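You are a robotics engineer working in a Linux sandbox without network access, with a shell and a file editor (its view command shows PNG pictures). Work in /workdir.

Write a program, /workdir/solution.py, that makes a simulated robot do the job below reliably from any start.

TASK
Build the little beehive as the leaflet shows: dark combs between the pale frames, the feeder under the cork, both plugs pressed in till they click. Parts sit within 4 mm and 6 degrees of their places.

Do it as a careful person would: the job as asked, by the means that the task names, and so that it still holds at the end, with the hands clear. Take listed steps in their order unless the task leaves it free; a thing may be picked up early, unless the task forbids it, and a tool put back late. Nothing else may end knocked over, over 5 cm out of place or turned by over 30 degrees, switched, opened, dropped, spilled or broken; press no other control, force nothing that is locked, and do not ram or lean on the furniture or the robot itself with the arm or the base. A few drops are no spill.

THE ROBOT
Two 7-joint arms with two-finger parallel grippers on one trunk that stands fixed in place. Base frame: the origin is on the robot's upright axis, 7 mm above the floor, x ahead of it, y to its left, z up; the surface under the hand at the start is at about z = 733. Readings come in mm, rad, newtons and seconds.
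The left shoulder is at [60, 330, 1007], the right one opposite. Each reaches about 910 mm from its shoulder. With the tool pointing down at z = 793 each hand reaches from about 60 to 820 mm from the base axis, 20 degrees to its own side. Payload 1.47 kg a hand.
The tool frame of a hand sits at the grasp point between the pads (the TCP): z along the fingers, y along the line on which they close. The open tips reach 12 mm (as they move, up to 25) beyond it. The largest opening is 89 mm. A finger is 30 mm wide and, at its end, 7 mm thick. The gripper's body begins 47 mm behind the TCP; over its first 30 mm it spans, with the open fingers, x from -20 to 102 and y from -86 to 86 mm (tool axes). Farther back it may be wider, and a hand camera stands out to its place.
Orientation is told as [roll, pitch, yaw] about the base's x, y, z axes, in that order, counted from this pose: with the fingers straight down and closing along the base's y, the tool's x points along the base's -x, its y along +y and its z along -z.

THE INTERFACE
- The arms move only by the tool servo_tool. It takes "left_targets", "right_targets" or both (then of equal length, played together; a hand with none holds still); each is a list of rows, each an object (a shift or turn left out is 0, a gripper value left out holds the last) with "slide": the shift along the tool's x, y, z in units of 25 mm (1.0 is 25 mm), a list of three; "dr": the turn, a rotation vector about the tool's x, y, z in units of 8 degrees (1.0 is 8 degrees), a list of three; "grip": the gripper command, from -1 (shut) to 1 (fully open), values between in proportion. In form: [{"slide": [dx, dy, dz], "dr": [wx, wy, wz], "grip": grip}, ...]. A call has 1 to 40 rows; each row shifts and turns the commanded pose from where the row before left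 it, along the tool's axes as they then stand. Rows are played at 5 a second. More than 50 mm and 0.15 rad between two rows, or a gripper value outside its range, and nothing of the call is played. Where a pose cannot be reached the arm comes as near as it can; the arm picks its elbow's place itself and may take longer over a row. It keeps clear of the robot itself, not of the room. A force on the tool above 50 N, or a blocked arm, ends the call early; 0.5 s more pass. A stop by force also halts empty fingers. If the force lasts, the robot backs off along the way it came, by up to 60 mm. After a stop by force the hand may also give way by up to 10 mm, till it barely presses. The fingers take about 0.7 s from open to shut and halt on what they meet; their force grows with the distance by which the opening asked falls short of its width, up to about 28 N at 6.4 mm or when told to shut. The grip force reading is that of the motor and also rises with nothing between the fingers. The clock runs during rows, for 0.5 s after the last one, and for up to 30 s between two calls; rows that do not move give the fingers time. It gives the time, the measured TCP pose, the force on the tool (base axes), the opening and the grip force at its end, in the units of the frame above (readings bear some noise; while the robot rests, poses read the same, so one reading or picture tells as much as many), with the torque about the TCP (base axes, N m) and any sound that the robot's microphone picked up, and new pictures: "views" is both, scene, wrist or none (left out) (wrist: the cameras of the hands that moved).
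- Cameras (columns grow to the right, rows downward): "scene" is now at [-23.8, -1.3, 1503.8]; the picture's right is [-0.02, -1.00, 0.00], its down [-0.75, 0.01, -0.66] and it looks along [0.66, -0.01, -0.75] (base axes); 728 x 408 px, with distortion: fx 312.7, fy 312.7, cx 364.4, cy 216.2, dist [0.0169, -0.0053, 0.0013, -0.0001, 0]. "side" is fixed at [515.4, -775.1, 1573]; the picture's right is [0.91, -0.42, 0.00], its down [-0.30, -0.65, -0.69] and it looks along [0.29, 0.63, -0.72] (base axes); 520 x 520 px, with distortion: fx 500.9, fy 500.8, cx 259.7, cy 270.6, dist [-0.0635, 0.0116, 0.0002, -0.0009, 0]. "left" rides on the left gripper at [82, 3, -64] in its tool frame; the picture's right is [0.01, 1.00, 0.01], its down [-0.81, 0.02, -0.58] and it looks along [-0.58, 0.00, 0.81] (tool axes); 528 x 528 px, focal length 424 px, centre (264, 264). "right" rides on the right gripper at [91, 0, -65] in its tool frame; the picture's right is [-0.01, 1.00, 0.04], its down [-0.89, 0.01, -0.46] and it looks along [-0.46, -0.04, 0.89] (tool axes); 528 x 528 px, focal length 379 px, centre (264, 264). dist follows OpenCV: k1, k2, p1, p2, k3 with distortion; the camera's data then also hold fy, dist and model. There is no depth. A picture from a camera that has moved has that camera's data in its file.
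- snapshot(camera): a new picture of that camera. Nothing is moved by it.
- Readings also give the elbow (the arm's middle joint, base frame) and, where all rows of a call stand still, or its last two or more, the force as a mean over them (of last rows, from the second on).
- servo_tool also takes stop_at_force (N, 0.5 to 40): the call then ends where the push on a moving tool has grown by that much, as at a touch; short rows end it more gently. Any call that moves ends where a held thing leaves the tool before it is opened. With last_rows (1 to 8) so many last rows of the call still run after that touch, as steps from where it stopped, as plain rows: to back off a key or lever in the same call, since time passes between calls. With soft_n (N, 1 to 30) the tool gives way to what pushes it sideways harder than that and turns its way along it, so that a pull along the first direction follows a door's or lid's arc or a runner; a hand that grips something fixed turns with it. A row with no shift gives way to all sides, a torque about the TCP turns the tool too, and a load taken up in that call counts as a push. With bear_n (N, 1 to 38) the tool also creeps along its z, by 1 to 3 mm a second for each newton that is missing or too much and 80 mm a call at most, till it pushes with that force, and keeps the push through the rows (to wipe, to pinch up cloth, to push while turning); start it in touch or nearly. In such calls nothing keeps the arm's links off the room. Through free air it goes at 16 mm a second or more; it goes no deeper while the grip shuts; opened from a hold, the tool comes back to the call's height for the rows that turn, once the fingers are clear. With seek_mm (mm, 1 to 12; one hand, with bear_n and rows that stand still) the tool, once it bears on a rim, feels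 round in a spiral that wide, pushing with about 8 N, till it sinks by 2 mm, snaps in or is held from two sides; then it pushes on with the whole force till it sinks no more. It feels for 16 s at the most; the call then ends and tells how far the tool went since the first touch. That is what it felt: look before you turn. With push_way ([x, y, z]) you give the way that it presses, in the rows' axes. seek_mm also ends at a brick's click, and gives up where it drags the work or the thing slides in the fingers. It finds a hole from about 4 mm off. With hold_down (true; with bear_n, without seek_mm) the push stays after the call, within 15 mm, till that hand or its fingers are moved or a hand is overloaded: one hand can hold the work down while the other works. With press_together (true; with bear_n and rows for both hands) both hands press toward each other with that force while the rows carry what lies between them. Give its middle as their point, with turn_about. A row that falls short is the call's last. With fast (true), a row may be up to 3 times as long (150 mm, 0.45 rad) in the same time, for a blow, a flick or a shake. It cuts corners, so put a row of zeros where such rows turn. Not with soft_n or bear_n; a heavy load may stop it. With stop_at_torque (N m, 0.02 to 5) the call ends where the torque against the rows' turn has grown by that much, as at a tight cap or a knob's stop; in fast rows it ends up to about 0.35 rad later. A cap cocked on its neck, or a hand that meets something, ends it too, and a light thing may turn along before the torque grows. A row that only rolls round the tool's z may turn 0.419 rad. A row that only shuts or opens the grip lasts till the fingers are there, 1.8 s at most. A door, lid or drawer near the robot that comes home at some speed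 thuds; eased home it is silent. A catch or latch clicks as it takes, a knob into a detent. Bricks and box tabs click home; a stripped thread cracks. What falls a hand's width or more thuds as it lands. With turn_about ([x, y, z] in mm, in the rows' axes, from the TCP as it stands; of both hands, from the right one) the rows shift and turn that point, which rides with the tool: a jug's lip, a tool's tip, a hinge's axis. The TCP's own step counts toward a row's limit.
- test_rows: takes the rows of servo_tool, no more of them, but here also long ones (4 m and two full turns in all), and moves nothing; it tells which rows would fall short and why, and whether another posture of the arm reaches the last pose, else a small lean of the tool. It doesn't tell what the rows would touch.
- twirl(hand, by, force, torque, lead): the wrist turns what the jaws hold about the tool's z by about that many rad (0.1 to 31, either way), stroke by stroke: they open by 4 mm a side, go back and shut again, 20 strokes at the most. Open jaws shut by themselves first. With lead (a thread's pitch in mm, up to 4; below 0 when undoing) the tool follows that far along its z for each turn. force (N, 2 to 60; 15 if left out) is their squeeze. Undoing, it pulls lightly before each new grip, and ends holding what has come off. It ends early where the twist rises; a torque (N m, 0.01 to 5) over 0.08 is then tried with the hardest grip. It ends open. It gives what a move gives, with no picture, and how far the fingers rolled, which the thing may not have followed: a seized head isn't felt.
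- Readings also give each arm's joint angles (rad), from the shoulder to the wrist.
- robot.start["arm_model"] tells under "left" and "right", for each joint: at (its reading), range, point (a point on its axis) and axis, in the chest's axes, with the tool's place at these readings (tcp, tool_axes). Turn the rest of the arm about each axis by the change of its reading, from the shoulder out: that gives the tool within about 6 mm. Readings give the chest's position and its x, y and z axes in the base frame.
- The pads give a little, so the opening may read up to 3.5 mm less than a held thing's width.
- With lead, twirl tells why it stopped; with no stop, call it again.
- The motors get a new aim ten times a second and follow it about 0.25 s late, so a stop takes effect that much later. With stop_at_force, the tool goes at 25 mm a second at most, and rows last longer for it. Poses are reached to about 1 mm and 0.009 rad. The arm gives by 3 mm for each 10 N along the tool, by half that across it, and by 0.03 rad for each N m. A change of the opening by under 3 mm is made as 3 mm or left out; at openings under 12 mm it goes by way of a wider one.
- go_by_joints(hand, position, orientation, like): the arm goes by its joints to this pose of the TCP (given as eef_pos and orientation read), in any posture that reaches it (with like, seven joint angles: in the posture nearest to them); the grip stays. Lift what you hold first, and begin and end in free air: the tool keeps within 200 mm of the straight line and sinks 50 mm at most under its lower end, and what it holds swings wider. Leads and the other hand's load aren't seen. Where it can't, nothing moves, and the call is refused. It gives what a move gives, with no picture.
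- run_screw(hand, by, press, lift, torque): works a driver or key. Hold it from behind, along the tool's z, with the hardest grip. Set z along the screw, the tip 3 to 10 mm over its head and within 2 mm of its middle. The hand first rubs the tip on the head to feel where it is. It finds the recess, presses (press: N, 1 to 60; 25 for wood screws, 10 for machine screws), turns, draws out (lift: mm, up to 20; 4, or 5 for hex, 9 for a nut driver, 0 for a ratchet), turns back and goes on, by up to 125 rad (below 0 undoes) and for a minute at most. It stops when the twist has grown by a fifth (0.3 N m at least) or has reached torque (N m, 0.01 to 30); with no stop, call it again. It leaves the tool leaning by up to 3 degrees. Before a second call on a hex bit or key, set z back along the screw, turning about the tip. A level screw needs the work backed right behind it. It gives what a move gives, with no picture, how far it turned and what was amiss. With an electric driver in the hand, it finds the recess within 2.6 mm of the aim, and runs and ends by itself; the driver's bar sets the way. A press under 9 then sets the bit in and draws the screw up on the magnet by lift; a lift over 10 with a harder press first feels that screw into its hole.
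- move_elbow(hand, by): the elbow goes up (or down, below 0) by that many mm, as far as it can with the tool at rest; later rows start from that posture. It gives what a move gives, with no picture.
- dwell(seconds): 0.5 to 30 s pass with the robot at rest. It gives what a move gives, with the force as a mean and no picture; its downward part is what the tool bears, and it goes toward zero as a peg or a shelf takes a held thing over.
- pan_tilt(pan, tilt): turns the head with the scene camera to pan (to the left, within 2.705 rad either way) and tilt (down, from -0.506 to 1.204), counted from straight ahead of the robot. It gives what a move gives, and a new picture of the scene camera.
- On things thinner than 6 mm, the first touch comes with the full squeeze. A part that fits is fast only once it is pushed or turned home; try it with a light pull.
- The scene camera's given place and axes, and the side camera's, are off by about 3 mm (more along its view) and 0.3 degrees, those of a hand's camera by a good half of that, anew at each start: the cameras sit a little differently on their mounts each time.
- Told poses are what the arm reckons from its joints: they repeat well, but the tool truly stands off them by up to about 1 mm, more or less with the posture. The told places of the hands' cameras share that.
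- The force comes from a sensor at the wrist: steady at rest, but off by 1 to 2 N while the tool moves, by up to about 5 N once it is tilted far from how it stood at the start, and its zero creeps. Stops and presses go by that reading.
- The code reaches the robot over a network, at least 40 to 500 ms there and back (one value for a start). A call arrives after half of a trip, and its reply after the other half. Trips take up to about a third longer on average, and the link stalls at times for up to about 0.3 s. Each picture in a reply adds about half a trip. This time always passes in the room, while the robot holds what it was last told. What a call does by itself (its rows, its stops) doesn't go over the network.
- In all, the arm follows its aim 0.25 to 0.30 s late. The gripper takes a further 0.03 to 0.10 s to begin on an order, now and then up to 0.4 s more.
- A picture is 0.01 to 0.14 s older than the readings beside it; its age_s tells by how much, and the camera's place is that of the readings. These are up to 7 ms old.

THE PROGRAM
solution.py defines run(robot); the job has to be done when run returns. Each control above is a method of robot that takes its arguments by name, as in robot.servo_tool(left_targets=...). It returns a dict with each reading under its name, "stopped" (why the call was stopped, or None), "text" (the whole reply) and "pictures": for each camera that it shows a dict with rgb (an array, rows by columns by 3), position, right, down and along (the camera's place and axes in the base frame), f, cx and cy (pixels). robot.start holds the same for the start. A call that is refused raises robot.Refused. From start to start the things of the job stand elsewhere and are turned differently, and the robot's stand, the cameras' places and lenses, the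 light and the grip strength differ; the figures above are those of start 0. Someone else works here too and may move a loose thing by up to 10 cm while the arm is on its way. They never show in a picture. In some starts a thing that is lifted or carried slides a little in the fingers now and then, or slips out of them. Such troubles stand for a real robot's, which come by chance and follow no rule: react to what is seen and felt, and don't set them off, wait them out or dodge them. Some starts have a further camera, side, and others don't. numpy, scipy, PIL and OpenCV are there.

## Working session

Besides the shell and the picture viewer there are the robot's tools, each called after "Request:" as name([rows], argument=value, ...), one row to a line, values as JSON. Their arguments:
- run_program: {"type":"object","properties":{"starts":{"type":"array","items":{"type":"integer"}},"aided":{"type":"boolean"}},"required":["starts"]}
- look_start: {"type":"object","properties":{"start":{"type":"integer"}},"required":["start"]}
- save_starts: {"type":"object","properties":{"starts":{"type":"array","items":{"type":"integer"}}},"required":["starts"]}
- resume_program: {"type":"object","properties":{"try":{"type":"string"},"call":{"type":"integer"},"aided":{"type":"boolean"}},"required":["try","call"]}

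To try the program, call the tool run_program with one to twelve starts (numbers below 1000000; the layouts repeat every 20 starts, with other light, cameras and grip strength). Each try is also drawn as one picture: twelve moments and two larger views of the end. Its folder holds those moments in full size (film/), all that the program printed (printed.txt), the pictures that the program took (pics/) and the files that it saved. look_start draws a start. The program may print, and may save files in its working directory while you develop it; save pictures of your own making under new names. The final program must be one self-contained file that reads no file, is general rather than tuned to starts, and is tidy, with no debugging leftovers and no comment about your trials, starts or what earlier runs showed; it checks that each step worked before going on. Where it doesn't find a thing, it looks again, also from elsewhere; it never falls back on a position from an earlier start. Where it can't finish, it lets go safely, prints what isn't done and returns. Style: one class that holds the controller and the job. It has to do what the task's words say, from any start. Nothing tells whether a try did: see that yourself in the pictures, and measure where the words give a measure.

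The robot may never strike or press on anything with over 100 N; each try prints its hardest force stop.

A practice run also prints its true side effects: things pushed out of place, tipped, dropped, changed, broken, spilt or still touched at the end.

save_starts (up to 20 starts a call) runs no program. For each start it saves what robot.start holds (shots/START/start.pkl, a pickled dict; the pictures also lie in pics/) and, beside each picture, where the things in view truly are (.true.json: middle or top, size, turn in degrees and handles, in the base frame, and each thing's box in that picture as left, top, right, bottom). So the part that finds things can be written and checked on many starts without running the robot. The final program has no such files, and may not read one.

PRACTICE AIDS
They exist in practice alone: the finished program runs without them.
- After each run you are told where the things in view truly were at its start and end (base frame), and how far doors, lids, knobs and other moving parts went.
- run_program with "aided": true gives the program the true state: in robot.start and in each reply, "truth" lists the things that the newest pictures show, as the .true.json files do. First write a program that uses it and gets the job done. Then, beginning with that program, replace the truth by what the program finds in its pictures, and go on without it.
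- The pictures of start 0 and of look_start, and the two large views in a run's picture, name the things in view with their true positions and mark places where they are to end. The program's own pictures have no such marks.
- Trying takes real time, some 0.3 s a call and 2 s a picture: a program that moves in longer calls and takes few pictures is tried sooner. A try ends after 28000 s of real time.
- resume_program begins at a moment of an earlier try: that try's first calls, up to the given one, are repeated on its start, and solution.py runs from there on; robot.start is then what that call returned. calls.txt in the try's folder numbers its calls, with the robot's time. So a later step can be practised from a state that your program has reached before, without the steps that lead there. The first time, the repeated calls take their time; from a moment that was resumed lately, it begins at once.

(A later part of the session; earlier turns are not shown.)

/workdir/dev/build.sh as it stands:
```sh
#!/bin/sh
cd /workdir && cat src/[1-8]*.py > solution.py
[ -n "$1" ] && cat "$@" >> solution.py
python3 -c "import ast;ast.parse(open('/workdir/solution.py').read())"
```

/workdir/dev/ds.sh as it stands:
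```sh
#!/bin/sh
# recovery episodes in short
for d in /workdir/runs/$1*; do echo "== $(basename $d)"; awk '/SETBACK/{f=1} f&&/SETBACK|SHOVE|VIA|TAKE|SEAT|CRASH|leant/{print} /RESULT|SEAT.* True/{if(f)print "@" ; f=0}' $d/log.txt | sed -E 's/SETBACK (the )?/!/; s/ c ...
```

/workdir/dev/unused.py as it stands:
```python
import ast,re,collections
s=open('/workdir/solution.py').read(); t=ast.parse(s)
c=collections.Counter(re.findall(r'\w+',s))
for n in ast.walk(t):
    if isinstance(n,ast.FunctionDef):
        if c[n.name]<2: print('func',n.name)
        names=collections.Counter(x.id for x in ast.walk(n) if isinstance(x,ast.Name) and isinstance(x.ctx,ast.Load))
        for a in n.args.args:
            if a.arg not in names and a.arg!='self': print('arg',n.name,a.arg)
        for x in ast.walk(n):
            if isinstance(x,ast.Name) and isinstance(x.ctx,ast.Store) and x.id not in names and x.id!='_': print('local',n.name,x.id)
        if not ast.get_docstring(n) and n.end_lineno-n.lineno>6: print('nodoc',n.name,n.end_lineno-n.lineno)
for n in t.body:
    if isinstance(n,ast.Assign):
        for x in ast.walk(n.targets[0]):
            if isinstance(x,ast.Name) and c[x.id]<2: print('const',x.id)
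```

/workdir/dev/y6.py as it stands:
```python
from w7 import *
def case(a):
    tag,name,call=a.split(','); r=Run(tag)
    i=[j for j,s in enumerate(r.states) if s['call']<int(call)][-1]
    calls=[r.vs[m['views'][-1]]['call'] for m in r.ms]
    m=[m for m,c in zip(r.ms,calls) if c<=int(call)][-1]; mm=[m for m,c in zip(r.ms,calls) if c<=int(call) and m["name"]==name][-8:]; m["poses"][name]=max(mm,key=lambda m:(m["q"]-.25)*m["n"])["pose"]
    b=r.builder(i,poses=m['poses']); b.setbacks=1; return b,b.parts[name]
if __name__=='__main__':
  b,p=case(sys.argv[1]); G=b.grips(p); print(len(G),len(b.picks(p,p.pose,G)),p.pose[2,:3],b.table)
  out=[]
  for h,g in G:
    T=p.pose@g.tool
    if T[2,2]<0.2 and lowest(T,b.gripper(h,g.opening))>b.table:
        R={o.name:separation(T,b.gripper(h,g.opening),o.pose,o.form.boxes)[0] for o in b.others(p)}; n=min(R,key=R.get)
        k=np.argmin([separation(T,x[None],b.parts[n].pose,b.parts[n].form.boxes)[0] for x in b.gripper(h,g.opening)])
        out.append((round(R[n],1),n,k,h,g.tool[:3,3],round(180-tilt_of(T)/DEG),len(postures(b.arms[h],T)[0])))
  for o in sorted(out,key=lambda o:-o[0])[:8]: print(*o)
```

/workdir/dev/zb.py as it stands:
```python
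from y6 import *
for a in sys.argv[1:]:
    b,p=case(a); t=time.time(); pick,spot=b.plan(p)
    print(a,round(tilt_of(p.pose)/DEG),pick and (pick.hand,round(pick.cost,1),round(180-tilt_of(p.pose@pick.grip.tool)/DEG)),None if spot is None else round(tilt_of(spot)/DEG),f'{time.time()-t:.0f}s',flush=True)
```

```bash
cd /workdir && (timeout 570 dev/py zb.py 037_start147,cork,636 037_start147,cork,685 037_start147,cork,932 > /tmp/a.txt 2>&1 &); timeout 570 dev/py zb.py 037_start147,cork,767 037_start147,cork,988 035_start142,cork,772; sleep 15; cat /tmp/a.txt; sed -i '$d' dev/drops2.py && echo 'SEED,COUNT,WEIGHTS=1,2,[0,0,0,0,0,0,0,0,0,1,1,0]' >> dev/drops2.py && sh dev/build.sh dev/trace.py dev/drops2.py
```

```text
037_start147,cork,767 179 ('left', np.float64(2.9), 63) 98 21s
037_start147,cork,988 179 ('left', np.float64(2.7), 62) 98 13s
035_start142,cork,772 179 ('left', np.float64(2.4), 45) 98 7s
037_start147,cork,636 178 ('left', np.float64(2.8), 60) 98 11s
037_start147,cork,685 179 None None 1s
037_start147,cork,932 178 None None 6s
```

Request:
run_program(starts=[143,147,154,155,156,157], aided=true)

```text
start 143: the program ran to its end; ended at 2020 s after 1125 calls; force stops 0; side effects: none; picture: runs/038_start143/film.png
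truly, at the start (base frame, mm): hive floor middle [546.0, -38.0, 756.0], turned 15.0 degrees; yellow hive body middle [863.0, -317.0, 798.0], turned 141.0 degrees; pale wax frame middle [589.0, -409.0, 804.0], turned -96.0 degrees; dark comb frame middle [612.0, -197.0, 804.0], turned -96.0 degrees; dark comb frame middle [593.0, -367.0, 804.0], turned -96.0 degrees; dark comb frame middle [598.0, -324.0, 804.0], turned -96.0 degrees; pale wax frame middle [603.0, -282.0, 804.0], turned -96.0 degrees; green feeder middle [607.0, -239.0, 804.0], turned -96.0 degrees; crown board middle [806.0, -31.0, 751.0], turned -97.0 degrees; blue entrance slide middle [588.0, 238.0, 769.0], turned -96.0 degrees; zinc hive roof middle [779.0, 280.0, 774.0], turned -77.0 degrees; cork bung middle [591.0, 166.0, 751.0], turned 7.0 degrees; red cell plug middle [594.0, 291.0, 756.0], turned -101.0 degrees
truly, at the end (base frame, mm): hive floor middle [462.0, -31.0, 756.0], turned 15.0 degrees; yellow hive body middle [459.0, -22.0, 818.0], turned 15.0 degrees; pale wax frame middle [504.0, -4.0, 821.0], turned 15.0 degrees; dark comb frame middle [473.0, -12.0, 821.0], turned -165.0 degrees; dark comb frame middle [441.0, -22.0, 821.0], turned 15.0 degrees; dark comb frame middle [410.0, -31.0, 821.0], turned 15.0 degrees; pale wax frame middle [379.0, -39.0, 821.0], turned 15.0 degrees; green feeder middle [535.0, 4.0, 821.0], turned 15.0 degrees; crown board middle [458.0, -16.0, 878.0], turned 15.0 degrees; blue entrance slide middle [478.0, -93.0, 790.0], turned -165.0 degrees; zinc hive roof middle [400.0, 270.0, 774.0], turned -90.0 degrees; cork bung middle [537.0, 7.0, 882.0], turned -30.0 degrees; red cell plug middle [458.0, -16.0, 875.0], turned 12.0 degrees
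dropped ['plug', 'cork'] failed ['cork']

start 147: the program ran to its end; ended at 1805 s after 1031 calls; force stops 0; side effects: none; picture: runs/038_start147/film.png
truly, at the start (base frame, mm): hive floor middle [475.0, 62.0, 754.0], turned 153.0 degrees; yellow hive body middle [919.0, -298.0, 797.0], turned -65.0 degrees; pale wax frame middle [692.0, -348.0, 803.0], turned -84.0 degrees; dark comb frame middle [669.0, -130.0, 803.0], turned -84.0 degrees; dark comb frame middle [687.0, -304.0, 803.0], turned -84.0 degrees; dark comb frame middle [683.0, -261.0, 803.0], turned -84.0 degrees; pale wax frame middle [678.0, -217.0, 803.0], turned -84.0 degrees; green feeder middle [674.0, -174.0, 803.0], turned -84.0 degrees; crown board middle [749.0, 129.0, 749.0], turned 58.0 degrees; blue entrance slide middle [556.0, 282.0, 767.0], turned -84.0 degrees; zinc hive roof middle [699.0, 436.0, 772.0], turned 11.0 degrees; cork bung middle [427.0, 246.0, 749.0], turned -90.0 degrees; red cell plug middle [623.0, 291.0, 752.0], turned -125.0 degrees
truly, at the end (base frame, mm): hive floor middle [466.0, 1.0, 754.0], turned 153.0 degrees; yellow hive body middle [462.0, -8.0, 818.0], turned 153.0 degrees; pale wax frame middle [415.0, 11.0, 821.0], turned -27.0 degrees; dark comb frame middle [445.0, -5.0, 821.0], turned -27.0 degrees; dark comb frame middle [474.0, -20.0, 821.0], turned -27.0 degrees; dark comb frame middle [504.0, -35.0, 821.0], turned -27.0 degrees; pale wax frame middle [533.0, -51.0, 821.0], turned -27.0 degrees; green feeder middle [386.0, 25.0, 821.0], turned -27.0 degrees; crown board middle [460.0, -14.0, 879.0], turned 153.0 degrees; blue entrance slide middle [496.0, 58.0, 788.0], turned -27.0 degrees; zinc hive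 roof middle [699.0, 436.0, 772.0], turned 11.0 degrees; cork bung middle [386.0, 24.0, 878.0], turned -83.0 degrees; red cell plug middle [460.0, -14.0, 875.0], turned 43.0 degrees
dropped ['plug', 'cork'] failed []

start 154: the program ran to its end; ended at 1205 s after 677 calls; force stops 1, the hardest at 50 N; side effects: none; picture: runs/038_start154/film.png
truly, at the start (base frame, mm): hive floor middle [572.0, 41.0, 748.0], turned 66.0 degrees; yellow hive body middle [891.0, -330.0, 793.0], turned -64.0 degrees; pale wax frame middle [602.0, -365.0, 799.0], turned -94.0 degrees; dark comb frame middle [620.0, -138.0, 799.0], turned -94.0 degrees; dark comb frame middle [606.0, -319.0, 799.0], turned -94.0 degrees; dark comb frame middle [609.0, -274.0, 799.0], turned -94.0 degrees; pale wax frame middle [613.0, -228.0, 799.0], turned -94.0 degrees; green feeder middle [616.0, -183.0, 799.0], turned -94.0 degrees; crown board middle [814.0, 45.0, 744.0], turned -96.0 degrees; blue entrance slide middle [582.0, 287.0, 762.0], turned -94.0 degrees; zinc hive roof middle [776.0, 319.0, 767.0], turned -99.0 degrees; cork bung middle [493.0, 452.0, 743.0], turned 31.0 degrees; red cell plug middle [517.0, 224.0, 746.0], turned -65.0 degrees
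truly, at the end (base frame, mm): hive floor middle [456.0, 28.0, 748.0], turned 65.0 degrees; yellow hive body middle [447.0, 30.0, 815.0], turned 65.0 degrees; pale wax frame middle [465.0, 80.0, 818.0], turned -115.0 degrees; dark comb frame middle [450.0, 49.0, 818.0], turned -115.0 degrees; dark comb frame middle [436.0, 17.0, 818.0], turned -115.0 degrees; dark comb frame middle [421.0, -14.0, 818.0], turned -115.0 degrees; pale wax frame middle [407.0, -46.0, 818.0], turned -115.0 degrees; green feeder middle [479.0, 111.0, 818.0], turned -115.0 degrees; crown board middle [443.0, 32.0, 878.0], turned 65.0 degrees; blue entrance slide middle [518.0, -1.0, 784.0], turned -115.0 degrees; zinc hive roof middle [776.0, 319.0, 767.0], turned -99.0 degrees; cork bung middle [480.0, 111.0, 877.0], turned -96.0 degrees; red cell plug middle [443.0, 32.0, 875.0], turned 151.0 degrees
dropped ['plug', 'cork'] failed []

start 155: the program ran to its end; ended at 1533 s after 768 calls; force stops 0; side effects: none; picture: runs/038_start155/film.png
truly, at the start (base frame, mm): hive floor middle [544.0, -49.0, 761.0], turned 66.0 degrees; yellow hive body middle [861.0, -389.0, 804.0], turned 50.0 degrees; pale wax frame middle [592.0, -460.0, 810.0], turned -104.0 degrees; dark comb frame middle [645.0, -246.0, 810.0], turned -104.0 degrees; dark comb frame middle [603.0, -417.0, 810.0], turned -104.0 degrees; dark comb frame middle [614.0, -374.0, 810.0], turned -104.0 degrees; pale wax frame middle [624.0, -331.0, 810.0], turned -104.0 degrees; green feeder middle [635.0, -289.0, 810.0], turned -104.0 degrees; crown board middle [779.0, -98.0, 756.0], turned -102.0 degrees; blue entrance slide middle [679.0, 184.0, 774.0], turned -104.0 degrees; zinc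 hive roof middle [928.0, 288.0, 779.0], turned -78.0 degrees; cork bung middle [576.0, 139.0, 756.0], turned -136.0 degrees; red cell plug middle [633.0, 134.0, 758.0], turned -134.0 degrees
truly, at the end (base frame, mm): hive floor middle [480.0, -15.0, 761.0], turned 66.0 degrees; yellow hive body middle [471.0, -11.0, 825.0], turned 66.0 degrees; pale wax frame middle [486.0, 37.0, 828.0], turned -114.0 degrees; dark comb frame middle [447.0, -56.0, 828.0], turned -114.0 degrees; dark comb frame middle [459.0, -24.0, 828.0], turned -114.0 degrees; dark comb frame middle [472.0, 6.0, 828.0], turned -114.0 degrees; pale wax frame middle [432.0, -86.0, 828.0], turned -114.0 degrees; green feeder middle [500.0, 67.0, 828.0], turned -113.0 degrees; crown board middle [467.0, -10.0, 886.0], turned 66.0 degrees; blue entrance slide middle [539.0, -41.0, 795.0], turned -114.0 degrees; zinc hive roof middle [928.0, 288.0, 779.0], turned -78.0 degrees; cork bung middle [501.0, 67.0, 886.0], turned 152.0 degrees; red cell plug middle [467.0, -10.0, 883.0], turned -60.0 degrees
dropped ['plug', 'cork'] failed []

start 156: the program ran to its end; ended at 2149 s after 1027 calls; force stops 0; side effects: hive cork on the floor; picture: runs/038_start156/film.png
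truly, at the start (base frame, mm): hive floor middle [634.0, -109.0, 745.0], turned 166.0 degrees; yellow hive body middle [889.0, -407.0, 788.0], turned 170.0 degrees; pale wax frame middle [622.0, -475.0, 794.0], turned -105.0 degrees; dark comb frame middle [678.0, -262.0, 794.0], turned -105.0 degrees; dark comb frame middle [633.0, -432.0, 794.0], turned -105.0 degrees; dark comb frame middle [644.0, -390.0, 794.0], turned -105.0 degrees; pale wax frame middle [655.0, -347.0, 794.0], turned -105.0 degrees; green feeder middle [667.0, -304.0, 794.0], turned -105.0 degrees; crown board middle [879.0, -128.0, 741.0], turned -109.0 degrees; blue entrance slide middle [717.0, 168.0, 759.0], turned -105.0 degrees; zinc hive roof middle [898.0, 206.0, 764.0], turned -113.0 degrees; cork bung middle [617.0, 62.0, 740.0], turned 84.0 degrees; red cell plug middle [694.0, 70.0, 743.0], turned 0.0 degrees
truly, at the end (base frame, mm): hive floor middle [482.0, -62.0, 745.0], turned 166.0 degrees; yellow hive body middle [479.0, -71.0, 810.0], turned 166.0 degrees; pale wax frame middle [429.0, -64.0, 812.0], turned -14.0 degrees; dark comb frame middle [527.0, -87.0, 812.0], turned -14.0 degrees; dark comb frame middle [462.0, -72.0, 812.0], turned -14.0 degrees; dark comb frame middle [495.0, -79.0, 812.0], turned -14.0 degrees; pale wax frame middle [559.0, -95.0, 812.0], turned -13.0 degrees; green feeder middle [397.0, -55.0, 812.0], turned -14.0 degrees; crown board middle [478.0, -75.0, 871.0], turned 167.0 degrees; blue entrance slide middle [497.0, 2.0, 780.0], turned 166.0 degrees; zinc hive roof middle [581.0, 315.0, 764.0], turned -120.0 degrees; cork bung middle [514.0, 284.0, 9.0], turned -43.0 degrees; red cell plug middle [478.0, -75.0, 868.0], turned 106.0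 degrees
dropped ['plug', 'cork'] failed ['cork']

start 157: the simulator could not run this start; take another
```

```bash
cd /workdir && ls runs | tail -15 && sh dev/ds.sh 038 | cut -c1-220 | head -120; grep -c leant runs/038*/log.txt
```

```text
036_start148
037_start143
037_start147
037_start148
037_start150
037_start151
037_start152
037_start153
037_start154
038_start143
038_start147
038_start154
038_start155
038_start156
038_start157
== 038_start143
376 !DROPPED plug 2;409 VIA [430 180 742] tilt 70>0 65s;409 TAKE left c2 l9 w20.3;446 TAKE right c0 l0 w20.3;487 SEAT True;
504 !DROPPED cork 10;604 SHOVE [879 200 759] tilt 98;613 TAKE left c0 l25 w16.5;631 SHOVED [0] [879 200 759] 49s;691 SHOVE [600 331 757] tilt 171;691 !no hand can get at the cork;707 SHOVE [600 330 757] tilt 167;707 !no 
== 038_start147
91 !body slipped out of the fingers;92 !arm was stopped on its way;131 TAKE right c0 l0 w11.7;158 SEAT True;
273 !dark 2 slipped out of the fingers;302 TAKE right c4 l0 w18.3;329 SEAT True;
491 !DROPPED plug 11;520 VIA [610 135 740] tilt 69>0 37s;520 TAKE left c1 l9 w20.8;556 TAKE left c0 l0 w20.8;594 SEAT True;
614 !DROPPED cork 7;644 VIA [610 135 758] tilt 178>98 14s;644 TAKE left c4 l62 w32.5;798 !cork was not found;936 !cork was not found;955 VIA [430 225 740] tilt 99>0 19s;955 TAKE left c3 l37 w32.5;992 TAKE left c0 l0 w32.
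== 038_start154
372 !DROPPED plug 2;403 VIA [400 315 745] tilt 180>90 26s;403 TAKE left c1 l32 w12.8;439 VIA [370 270 734] tilt 90>0 20s;439 TAKE left c3 l28 w21.6;478 TAKE left c0 l0 w21.6;516 SEAT True;
534 !DROPPED cork 1;563 VIA [490 360 753] tilt 180>98 48s;563 TAKE left c2 l62 w33.8;598 VIA [400 270 734] tilt 100>0 40s;598 TAKE left c2 l38 w33.8;634 TAKE left c0 l0 w33.8;675 SEAT True;
== 038_start155
370 !DROPPED plug 12;399 VIA [460 225 746] tilt 70>0 56s;399 TAKE left c1 l8 w20.9;433 TAKE left c0 l0 w20.9;467 SEAT True;
485 !DROPPED cork 1;514 VIA [580 270 765] tilt 180>98 40s;514 TAKE left c2 l62 w32.6;550 VIA [460 225 746] tilt 81>0 56s;550 TAKE left c1 l19 w32.6;584 VIA [610 225 765] tilt 179>98 36s;584 TAKE left c2 l61 w32.6;618 VIA
== 038_start156
272 !pale 2 slipped out of the fingers;301 TAKE right c0 l0 w18.4;328 SEAT True;
410 !DROPPED plug 9;440 VIA [580 135 737] tilt 70>69 33s;440 TAKE right c1 l20 w20.9;480 VIA [490 135 731] tilt 70>0 94s;480 TAKE left c1 l8 w20.9;516 TAKE left c0 l0 w20.9;551 SEAT True;
569 !DROPPED cork 8;759 SHOVE [744 262 746] tilt 167;759 !no hand can get at the cork;796 SHOVE [744 262 746] tilt 166;796 !no hand can get at the cork;814 SHOVE [743 263 746] tilt 165;814 !no hand can get at the cork;85
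== 038_start157
445 !DROPPED plug 15;476 VIA [670 90 759] tilt 178>90 11s;476 TAKE left c2 l34 w12.0;511 VIA [670 90 755] tilt 91>69 50s;511 TAKE left c1 l1 w20.2;545 VIA [670 135 749] tilt 91>0 14s;545 TAKE right c2 l29 w20.2;568 !no c
runs/038_start143/log.txt:0
runs/038_start147/log.txt:0
runs/038_start154/log.txt:0
runs/038_start155/log.txt:0
runs/038_start156/log.txt:0
runs/038_start157/log.txt:0
```

```bash
cd /workdir && cat dev/build.sh && wc -l src/* && cat dev/sm.sh dev/ds.sh dev/lg.sh
```

```text
#!/bin/sh
cd /workdir && cat src/[1-8]*.py > solution.py
[ -n "$1" ] && cat "$@" >> solution.py
python3 -c "import ast;ast.parse(open('/workdir/solution.py').read())"
   104 src/10_geometry.py
   101 src/20_arm.py
    53 src/25_solids.py
   165 src/30_parts.py
   182 src/35_grips.py
   207 src/40_vision.py
    85 src/45_cloud.py
    45 src/50_builder.py
   386 src/55_seeing.py
   195 src/60_moving.py
   165 src/65_planning.py
   152 src/70_handling.py
   154 src/80_job.py
  1994 total
#!/bin/sh
for d in /workdir/runs/$1*; do echo "== $(basename $d): $(grep -E 'SLID|BLIND|SETBACK|SEAT.*False|REFUSED|DOWN' $d/log.txt | sed -E 's/^[0-9]+ +DOWN (.).*left /\1/; s/RuntimeError: //' | cut -c1-70 | tr '\n' ';')"; done
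#!/bin/sh
# recovery episodes in short
for d in /workdir/runs/$1*; do echo "== $(basename $d)"; awk '/SETBACK/{f=1} f&&/SETBACK|SHOVE|VIA|TAKE|SEAT|CRASH|leant/{print} /RESULT|SEAT.* True/{if(f)print "@" ; f=0}' $d/log.txt | sed -E 's/SETBACK (the )?/!/; s/ cost / c/; s/ lean / l/; s/ width / w/; s/ t [0-9.]+$//; s/(TAKE|VIA|SHOVED?|SEAT) [a-z]+( [0-9])? /\1 /; s/(True).*/\1/; s/\.[0-9]([] ])/\1/g' | cut -c1-60 | tr '\n' ';' | sed 's/@;/\n/g'; echo; done | grep -v '^$'
#!/bin/sh
# lg.sh run from to : compact log
awk -v a=$2 -v b=$3 '$1>=a && $1<=b' /workdir/runs/$1/log.txt | sed -E "s/\{'stops so far.*\}//; s/ +/ /g" | grep -vE "\. g[lr] .*g 88\.[0-9] off" | grep -vE "${4:-XXXX}" | cut -c1-150
```

```bash
cd /workdir && sh dev/ds.sh 038_start143 | fold -w 220; sh dev/ds.sh 038_start156 | fold -w 220; sh dev/build.sh && dev/py unused.py; awk 'length>120' solution.py | head; wc solution.py
```

```text
== 038_start143
376 !DROPPED plug 2;409 VIA [430 180 742] tilt 70>0 65s;409 TAKE left c2 l9 w20.3;446 TAKE right c0 l0 w20.3;487 SEAT True;
504 !DROPPED cork 10;604 SHOVE [879 200 759] tilt 98;613 TAKE left c0 l25 w16.5;631 SHOVED [0] [879 200 759] 49s;691 SHOVE [600 331 757] tilt 171;691 !no hand can get at the cork;707 SHOVE [600 330 757] tilt 167;707 !no 
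hand can get at the cork;780 SHOVE [943 197 785] tilt 73;780 !no hand can get at the cork;928 SHOVE [600 331 758] tilt 170;928 !no hand can get at the cork;993 SHOVE [599 332 755] tilt 172;993 !no hand can get at the cor
k;1041 VIA [640 90 760] tilt 126>98 27s;1041 TAKE right c1 l19 w31.7;1052 !cork is no longer where it was;1124 SHOVE [600 333 757] tilt 171;1124 !no hand can get at the cork;
== 038_start156
272 !pale 2 slipped out of the fingers;301 TAKE right c0 l0 w18.4;328 SEAT True;
410 !DROPPED plug 9;440 VIA [580 135 737] tilt 70>69 33s;440 TAKE right c1 l20 w20.9;480 VIA [490 135 731] tilt 70>0 94s;480 TAKE left c1 l8 w20.9;516 TAKE left c0 l0 w20.9;551 SEAT True;
569 !DROPPED cork 8;759 SHOVE [744 262 746] tilt 167;759 !no hand can get at the cork;796 SHOVE [744 262 746] tilt 166;796 !no hand can get at the cork;814 SHOVE [743 263 746] tilt 165;814 !no hand can get at the cork;85
2 SHOVE [744 261 746] tilt 170;852 !no hand can get at the cork;872 SHOVE [748 262 745] tilt 152;872 !no hand can get at the cork;941 SHOVE [747 184 725] tilt 78;951 TAKE left c6 l55 w86.3;968 SHOVED [0] [747 184 725] 42
s;1009 SHOVE [743 262 746] tilt 170;1009 !no hand can get at the cork;1025 SHOVE [743 262 747] tilt 171;1025 !no hand can get at the cork;
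func __init__
nodoc __init__ 17
nodoc raised 8
  1994  12962 107651 solution.py
```

```bash
cd /workdir && ls runs/038_start143 | head -20; ls runs/038_start143/film; cat runs/038_start143/printed.txt | head -40; sh dev/lg.sh 038_start143 480 700 | grep -vE '^[0-9]+ \. ' | head -70
```

```text
calls.txt
film
film.png
log.txt
pics
printed.txt
solution.py
trace.pkl
00_0s.png
01_48s.png
02_105s.png
03_178s.png
04_282s.png
05_433s.png
06_705s.png
07_871s.png
08_1073s.png
09_1328s.png
10_1644s.png
11_2020s.png
dropped ['plug', 'cork'] failed ['cork']
487 m400 crown v165+2 q 0.72 w 0.61 n 534 d [-1.7 2.1 0.5 -0.2 0 -0.2] err -0.7 -0.1 0.1 tilt 0.2/0
487 m401 crown v165+2 q 0.57 w 0.51 n 533 d [-1.6 1.9 0 0 0 -0.1] err -0.5 -0.3 -0.4 tilt 0.0/0
487 m402 crown v165+2 q 0.57 w 0.51 n 533 d [0.1 -0.2 0 0 0 0.1] err -0.5 -0.3 -0.4 tilt 0.0/0
487 m403 plug v165+2 q 0.63 w 0.59 n 271 d [-0.1 0.2 0.5 0.2 0.2 0] err -0.6 -0.1 0.3 tilt 0.2/0
487 m404 plug v165+2 q 0.62 w 0.59 n 271 d [-0.1 0.2 0.6 0.2 0.1 0] err -0.6 -0.1 0.4 tilt 0.3/0
487 m405 plug v165+2 q 0.41 w 0.25 n 260 d [-2.3 0.2 1.5 0.6 -14 -0.4] err -2.8 -0.0 1.3 tilt 21.0/0
487 m406 plug v165+2 q 0.49 w 0.24 n 271 d [-0.5 -0.6 0.6 23 -12.8 -0.6] err -1.0 -0.9 0.4 tilt 8.7/0
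487 m407 plug v165+2 q 0.45 w 0.31 n 268 d [0.6 -0.4 0.8 23.5 10.1 2.3] err 0.1 -0.7 0.6 tilt 10.2/0
487 m408 plug v165+2 q 0.45 w 0.35 n 259 d [1.3 -0.2 0.9 -2.3 21.1 -1.6] err 0.8 -0.5 0.7 tilt 14.1/0
487 m409 plug v165+2 q 0.43 w 0.33 n 264 d [0.8 0.7 0.8 -22.7 8.5 -3.6] err 0.3 0.4 0.6 tilt 12.1/0
487 m410 plug v165+2 q 0.41 w 0.22 n 240 d [-1.4 2.6 2.1 -6 -4.7 -0.7] err -1.9 2.3 1.9 tilt 27.5/0
487 m411 plug v165+2 q 0.27 w 0.22 n 213 d [-0.1 0.6 -1.3 -0.4 2.7 2.1] err -0.6 0.3 -1.5 tilt 82.7/0 UNSURE
487 m412 plug v165+2 q 0.29 w 0.21 n 253 d [-0.5 -1.8 0.9 -3.4 7.5 -4.4] err -1.0 -2.1 0.7 tilt 88.2/0 UNSURE
487 m413 plug v165+2 q 0.22 w 0.16 n 166 d [5.2 0.4 -2.7 12.5 -7.4 1.4] err 4.7 0.1 -2.9 tilt 65.5/0 UNSURE
487 m414 plug v165+2 q 0.27 w 0.20 n 255 d [-2 -1.4 1 -6.1 -1.6 9.2] err -2.5 -1.7 0.8 tilt 86.2/0 UNSURE
487 m415 plug v165+2 q 0.28 w 0.19 n 222 d [-0.6 -0.7 -0.4 -4.8 -0.4 -10.9] err -1.1 -1.0 -0.6 tilt 84.5/0 UNSURE
487 m416 plug v165+2 q 0.29 w 0.24 n 237 d [1.8 0.6 0.3 -4.4 -6.7 -2.3] err 1.3 0.3 0.1 tilt 88.0/0 UNSURE
487 m417 plug v165+2 q 0.27 w 0.19 n 259 d [1.5 0.4 1.2 0 -9.6 -0.2] err 1.0 0.1 1.0 tilt 89.6/0 UNSURE
487 m418 plug v165+2 q 0.26 w 0.20 n 255 d [2.2 -0.9 0.7 4.4 -6.6 2.8] err 1.6 -1.1 0.5 tilt 87.9/0 UNSURE
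487 m419 plug v165+2 q 0.29 w 0.20 n 229 d [1 0.6 0.1 5.5 -3.9 -3.4] err 0.5 0.3 -0.1 tilt 86.7/0 UNSURE
487 m420 plug v165+2 q 0.28 w 0.19 n 247 d [-1.7 1.4 0.8 6.7 -0.3 -2] err -2.2 1.1 0.6 tilt 86.8/0 UNSURE
487 m421 plug v165+2 q 0.25 w 0.19 n 273 d [-0.5 1.1 2.2 7.1 5.2 5.1] err -1.0 0.8 2.0 tilt 88.8/0 UNSURE
487 m422 plug v165+2 q 0.28 w 0.25 n 264 d [-0.3 2.3 2.1 0.4 1.6 2.7] err -0.8 2.0 1.9 tilt 81.6/0 UNSURE
487 m423 plug v165+2 q 0.31 w 0.21 n 350 d [1.3 0.3 5.2 0.2 -4 0.2] err 0.7 0.1 5.0 tilt 136.0/0 UNSURE
487 m424 plug v165+2 q 0.27 w 0.18 n 353 d [0.3 1.3 5.5 3.9 5.3 5.5] err -0.2 1.0 5.3 tilt 138.5/0 UNSURE
487 m425 plug v165+2 q 0.29 w 0.19 n 357 d [-0.9 1.4 5.5 4.5 -0.2 -2] err -1.4 1.1 5.3 tilt 136.1/0 UNSURE
487 m426 plug v165+2 q 0.25 w 0.17 n 343 d [-1.4 -0.3 5.2 -5.7 5.2 4.8] err -1.9 -0.5 5.0 tilt 134.3/0 UNSURE
487 m427 plug v165+2 q 0.30 w 0.24 n 355 d [-0.7 -1.3 5.6 -4.4 1.8 0.6] err -1.2 -1.6 5.4 tilt 135.3/0 UNSURE
487 m428 plug v165+2 q 0.27 w 0.18 n 345 d [0.7 -1.1 5.3 -2.9 -2.4 0.5] err 0.2 -1.4 5.1 tilt 136.3/0 UNSURE
487 m429 plug v165+2 q 0.29 w 0.19 n 321 d [-1.2 -3.7 1 0.2 -2.2 0] err -1.7 -4.0 0.8 tilt 177.8/0 UNSURE
487 m430 plug v165+2 q 0.63 w 0.59 n 271 d [-0.1 0.1 0.5 0.2 0.2 0] err -0.6 -0.1 0.3 tilt 0.3/0
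487 m431 plug v165+2 q 0.58 w 0.56 n 271 d [-0.1 0.2 0 0 0 0] err -0.6 -0.1 -0.2 tilt 0.0/0
487 m432 plug v165+2 q 0.58 w 0.56 n 271 d [0 0 0 0 0 0] err -0.6 -0.1 -0.2 tilt 0.0/0
487 m433 plug v165+2 q 0.39 w 0.20 n 403 d [0 0 -0.6 -0.5 0.7 0] err -0.6 -0.1 9.9 tilt 179.1/0
487 m434 plug v165+2 q 0.61 w 0.58 n 272 d [-0.6 0.6 -0.3 6.6 7.9 0] err -0.6 -0.1 0.3 tilt 0.2/0
487 m435 plug v165+2 q 0.57 w 0.55 n 272 d [0.7 -0.5 0 0 0 0] err -0.6 -0.1 -0.2 tilt 0.0/0
487 m436 plug v165+2 q 0.57 w 0.55 n 272 d [0 0 0 0 0 0] err -0.6 -0.1 -0.2 tilt 0.0/0
487 m437 plug v165+2 q 0.62 w 0.57 n 271 d [0.4 0.7 -0.1 7.1 -4.4 0] err -0.6 -0.2 0.3 tilt 0.4/0
487 m438 plug v165+2 q 0.59 w 0.57 n 271 d [-0.4 -0.5 0 0 0 0] err -0.6 -0.1 -0.2 tilt 0.0/0
487 m439 plug v165+2 q 0.58 w 0.56 n 271 d [0 0 0 0 0 0] err -0.6 -0.1 -0.2 tilt 0.0/0
487 m440 plug v165+2 q 0.62 w 0.59 n 271 d [0 0 0 0 0 0] err -0.6 -0.1 0.4 tilt 0.3/0
487 m441 plug v165+2 q 0.58 w 0.56 n 270 d [0 0 0 0 0 0] err -0.6 -0.2 -0.2 tilt 0.0/0
487 m442 plug v165+2 q 0.58 w 0.56 n 270 d [0 0 0 0 0 0] err -0.6 -0.1 -0.2 tilt 0.0/0
487 m443 plug v165+2 q 0.63 w 0.59 n 271 d [0 0 0 0 0.1 0] err -0.6 -0.1 0.3 tilt 0.3/0
487 m444 plug v165+2 q 0.58 w 0.56 n 271 d [0 0 0 0 0 0] err -0.6 -0.1 -0.2 tilt 0.0/0
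487 m445 plug v165+2 q 0.58 w 0.56 n 271 d [0 0 0 0 0 0] err -0.6 -0.1 -0.2 tilt 0.0/0
487 SEAT plug True [0 0.2 0 0 0 44.1]
487 RESULT plug True
493 m446 cork v168+1 q 0.62 w 0.58 n 177 d [3.1 -9.3 0.1 0.3 -0.4 0] err -0.4 -0.2 0.4 tilt 0.5/0
493 m447 cork v168+1 q 0.60 w 0.55 n 178 d [3 -9.3 0 0 0 0] err -0.5 -0.3 0.1 tilt 0.0/0
493 m448 cork v168+1 q 0.60 w 0.55 n 178 d [0 0 0 0 0 0] err -0.5 -0.3 0.1 tilt 0.0/0
493 TAKE cork left cost 0.5 lean 0 width 31.7 t 808.1
497 m449 cork v170+0 q 0.60 w 0.62 n 87 d [0.2 -0.1 0 0 0 0] err -0.3 -0.4 0.1 tilt 0.0/0
499 m450 cork v171+0 q 0.55 w 0.57 n 91 d [0.1 -0.3 0 0 0 0] err -0.4 -0.6 0.1 tilt 0.0/0
501 m451 cork held v172+0 q 0.49 w 0.53 n 61 d [0 0 0 0.2 0 0] err -0.2 -0.5 0.1 tilt 0.2/0
503 m452 cork held v173+0 q 0.56 w 0.65 n 61 d [0.4 -0.1 0 0.1 0.1 0] err -0.3 -0.1 -0.9 tilt 0.3/0
503 m453 cork held v173+0 q 0.53 w 0.57 n 61 d [0 -0.1 0.5 0.1 0.9 0] err -0.3 0.4 -0.4 tilt 1.1/0
503 m454 cork held v173+0 q 0.60 w 0.57 n 60 d [1.1 -0.2 -0.6 0.1 -0.4 0] err -0.4 -0.8 -1.5 tilt 0.2/0
503 PATH 12 top 0 dq 0.13 0.1s
504 SETBACK DROPPED cork 10
517 m455 cork v174+5 q 0.41 w 0.37 n 332 d [2.6 -0.4 -1.4 5.3 2.9 0] err 57.6 204.6 -132.3 tilt 6.1/59
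517 m456 cork v174+5 q 0.37 w 0.33 n 349 d [2.9 -2.2 0 0 0 0] err 57.9 202.8 -130.9 tilt 0.0/59
517 m457 cork v174+5 q 0.37 w 0.33 n 349 d [0 -1.2 0 0 0 0] err 57.9 202.8 -130.9 tilt 0.0/59
517 m458 cork v174+5 q 0.37 w 0.25 n 354 d [-2.7 2.1 -0.5 2.9 -2.2 0] err 36.3 207.1 -131.4 tilt 3.6/59
517 m459 cork v174+5 q 0.36 w 0.34 n 364 d [-3.1 1.9 0 0 0 0] err 35.9 206.9 -130.9 tilt 0.0/59 UNSURE
517 m460 cork v174+5 q 0.36 w 0.35 n 364 d [-0.2 0.2 0 0 0 0] err 35.9 206.9 -130.9 tilt 0.0/59 UNSURE
517 m461 cork v174+5 q 0.25 w 0.15 n 200 d [-2.3 -0.1 -5.1 2.7 3.3 0] err 40.7 -203.1 -136.0 tilt 4.2/59 UNSURE
517 m462 cork v174+5 q 0.21 w 0.19 n 251 d [-2.9 0.2 0 0 0 0] err 40.1 -202.8 -130.9 tilt 0.0/59 UNSURE
517 m463 cork v174+5 q 0.22 w 0.20 n 251 d [-1.5 1.1 0 0 0 0] err 39.7 -202.3 -130.9 tilt 0.0/59 UNSURE
517 m464 cork v174+5 q 0.33 w 0.24 n 386 d [-3.3 -0.7 2.8 9.1 -1 0] err 34.6 208.3 -125.1 tilt 21.0/59 UNSURE
```

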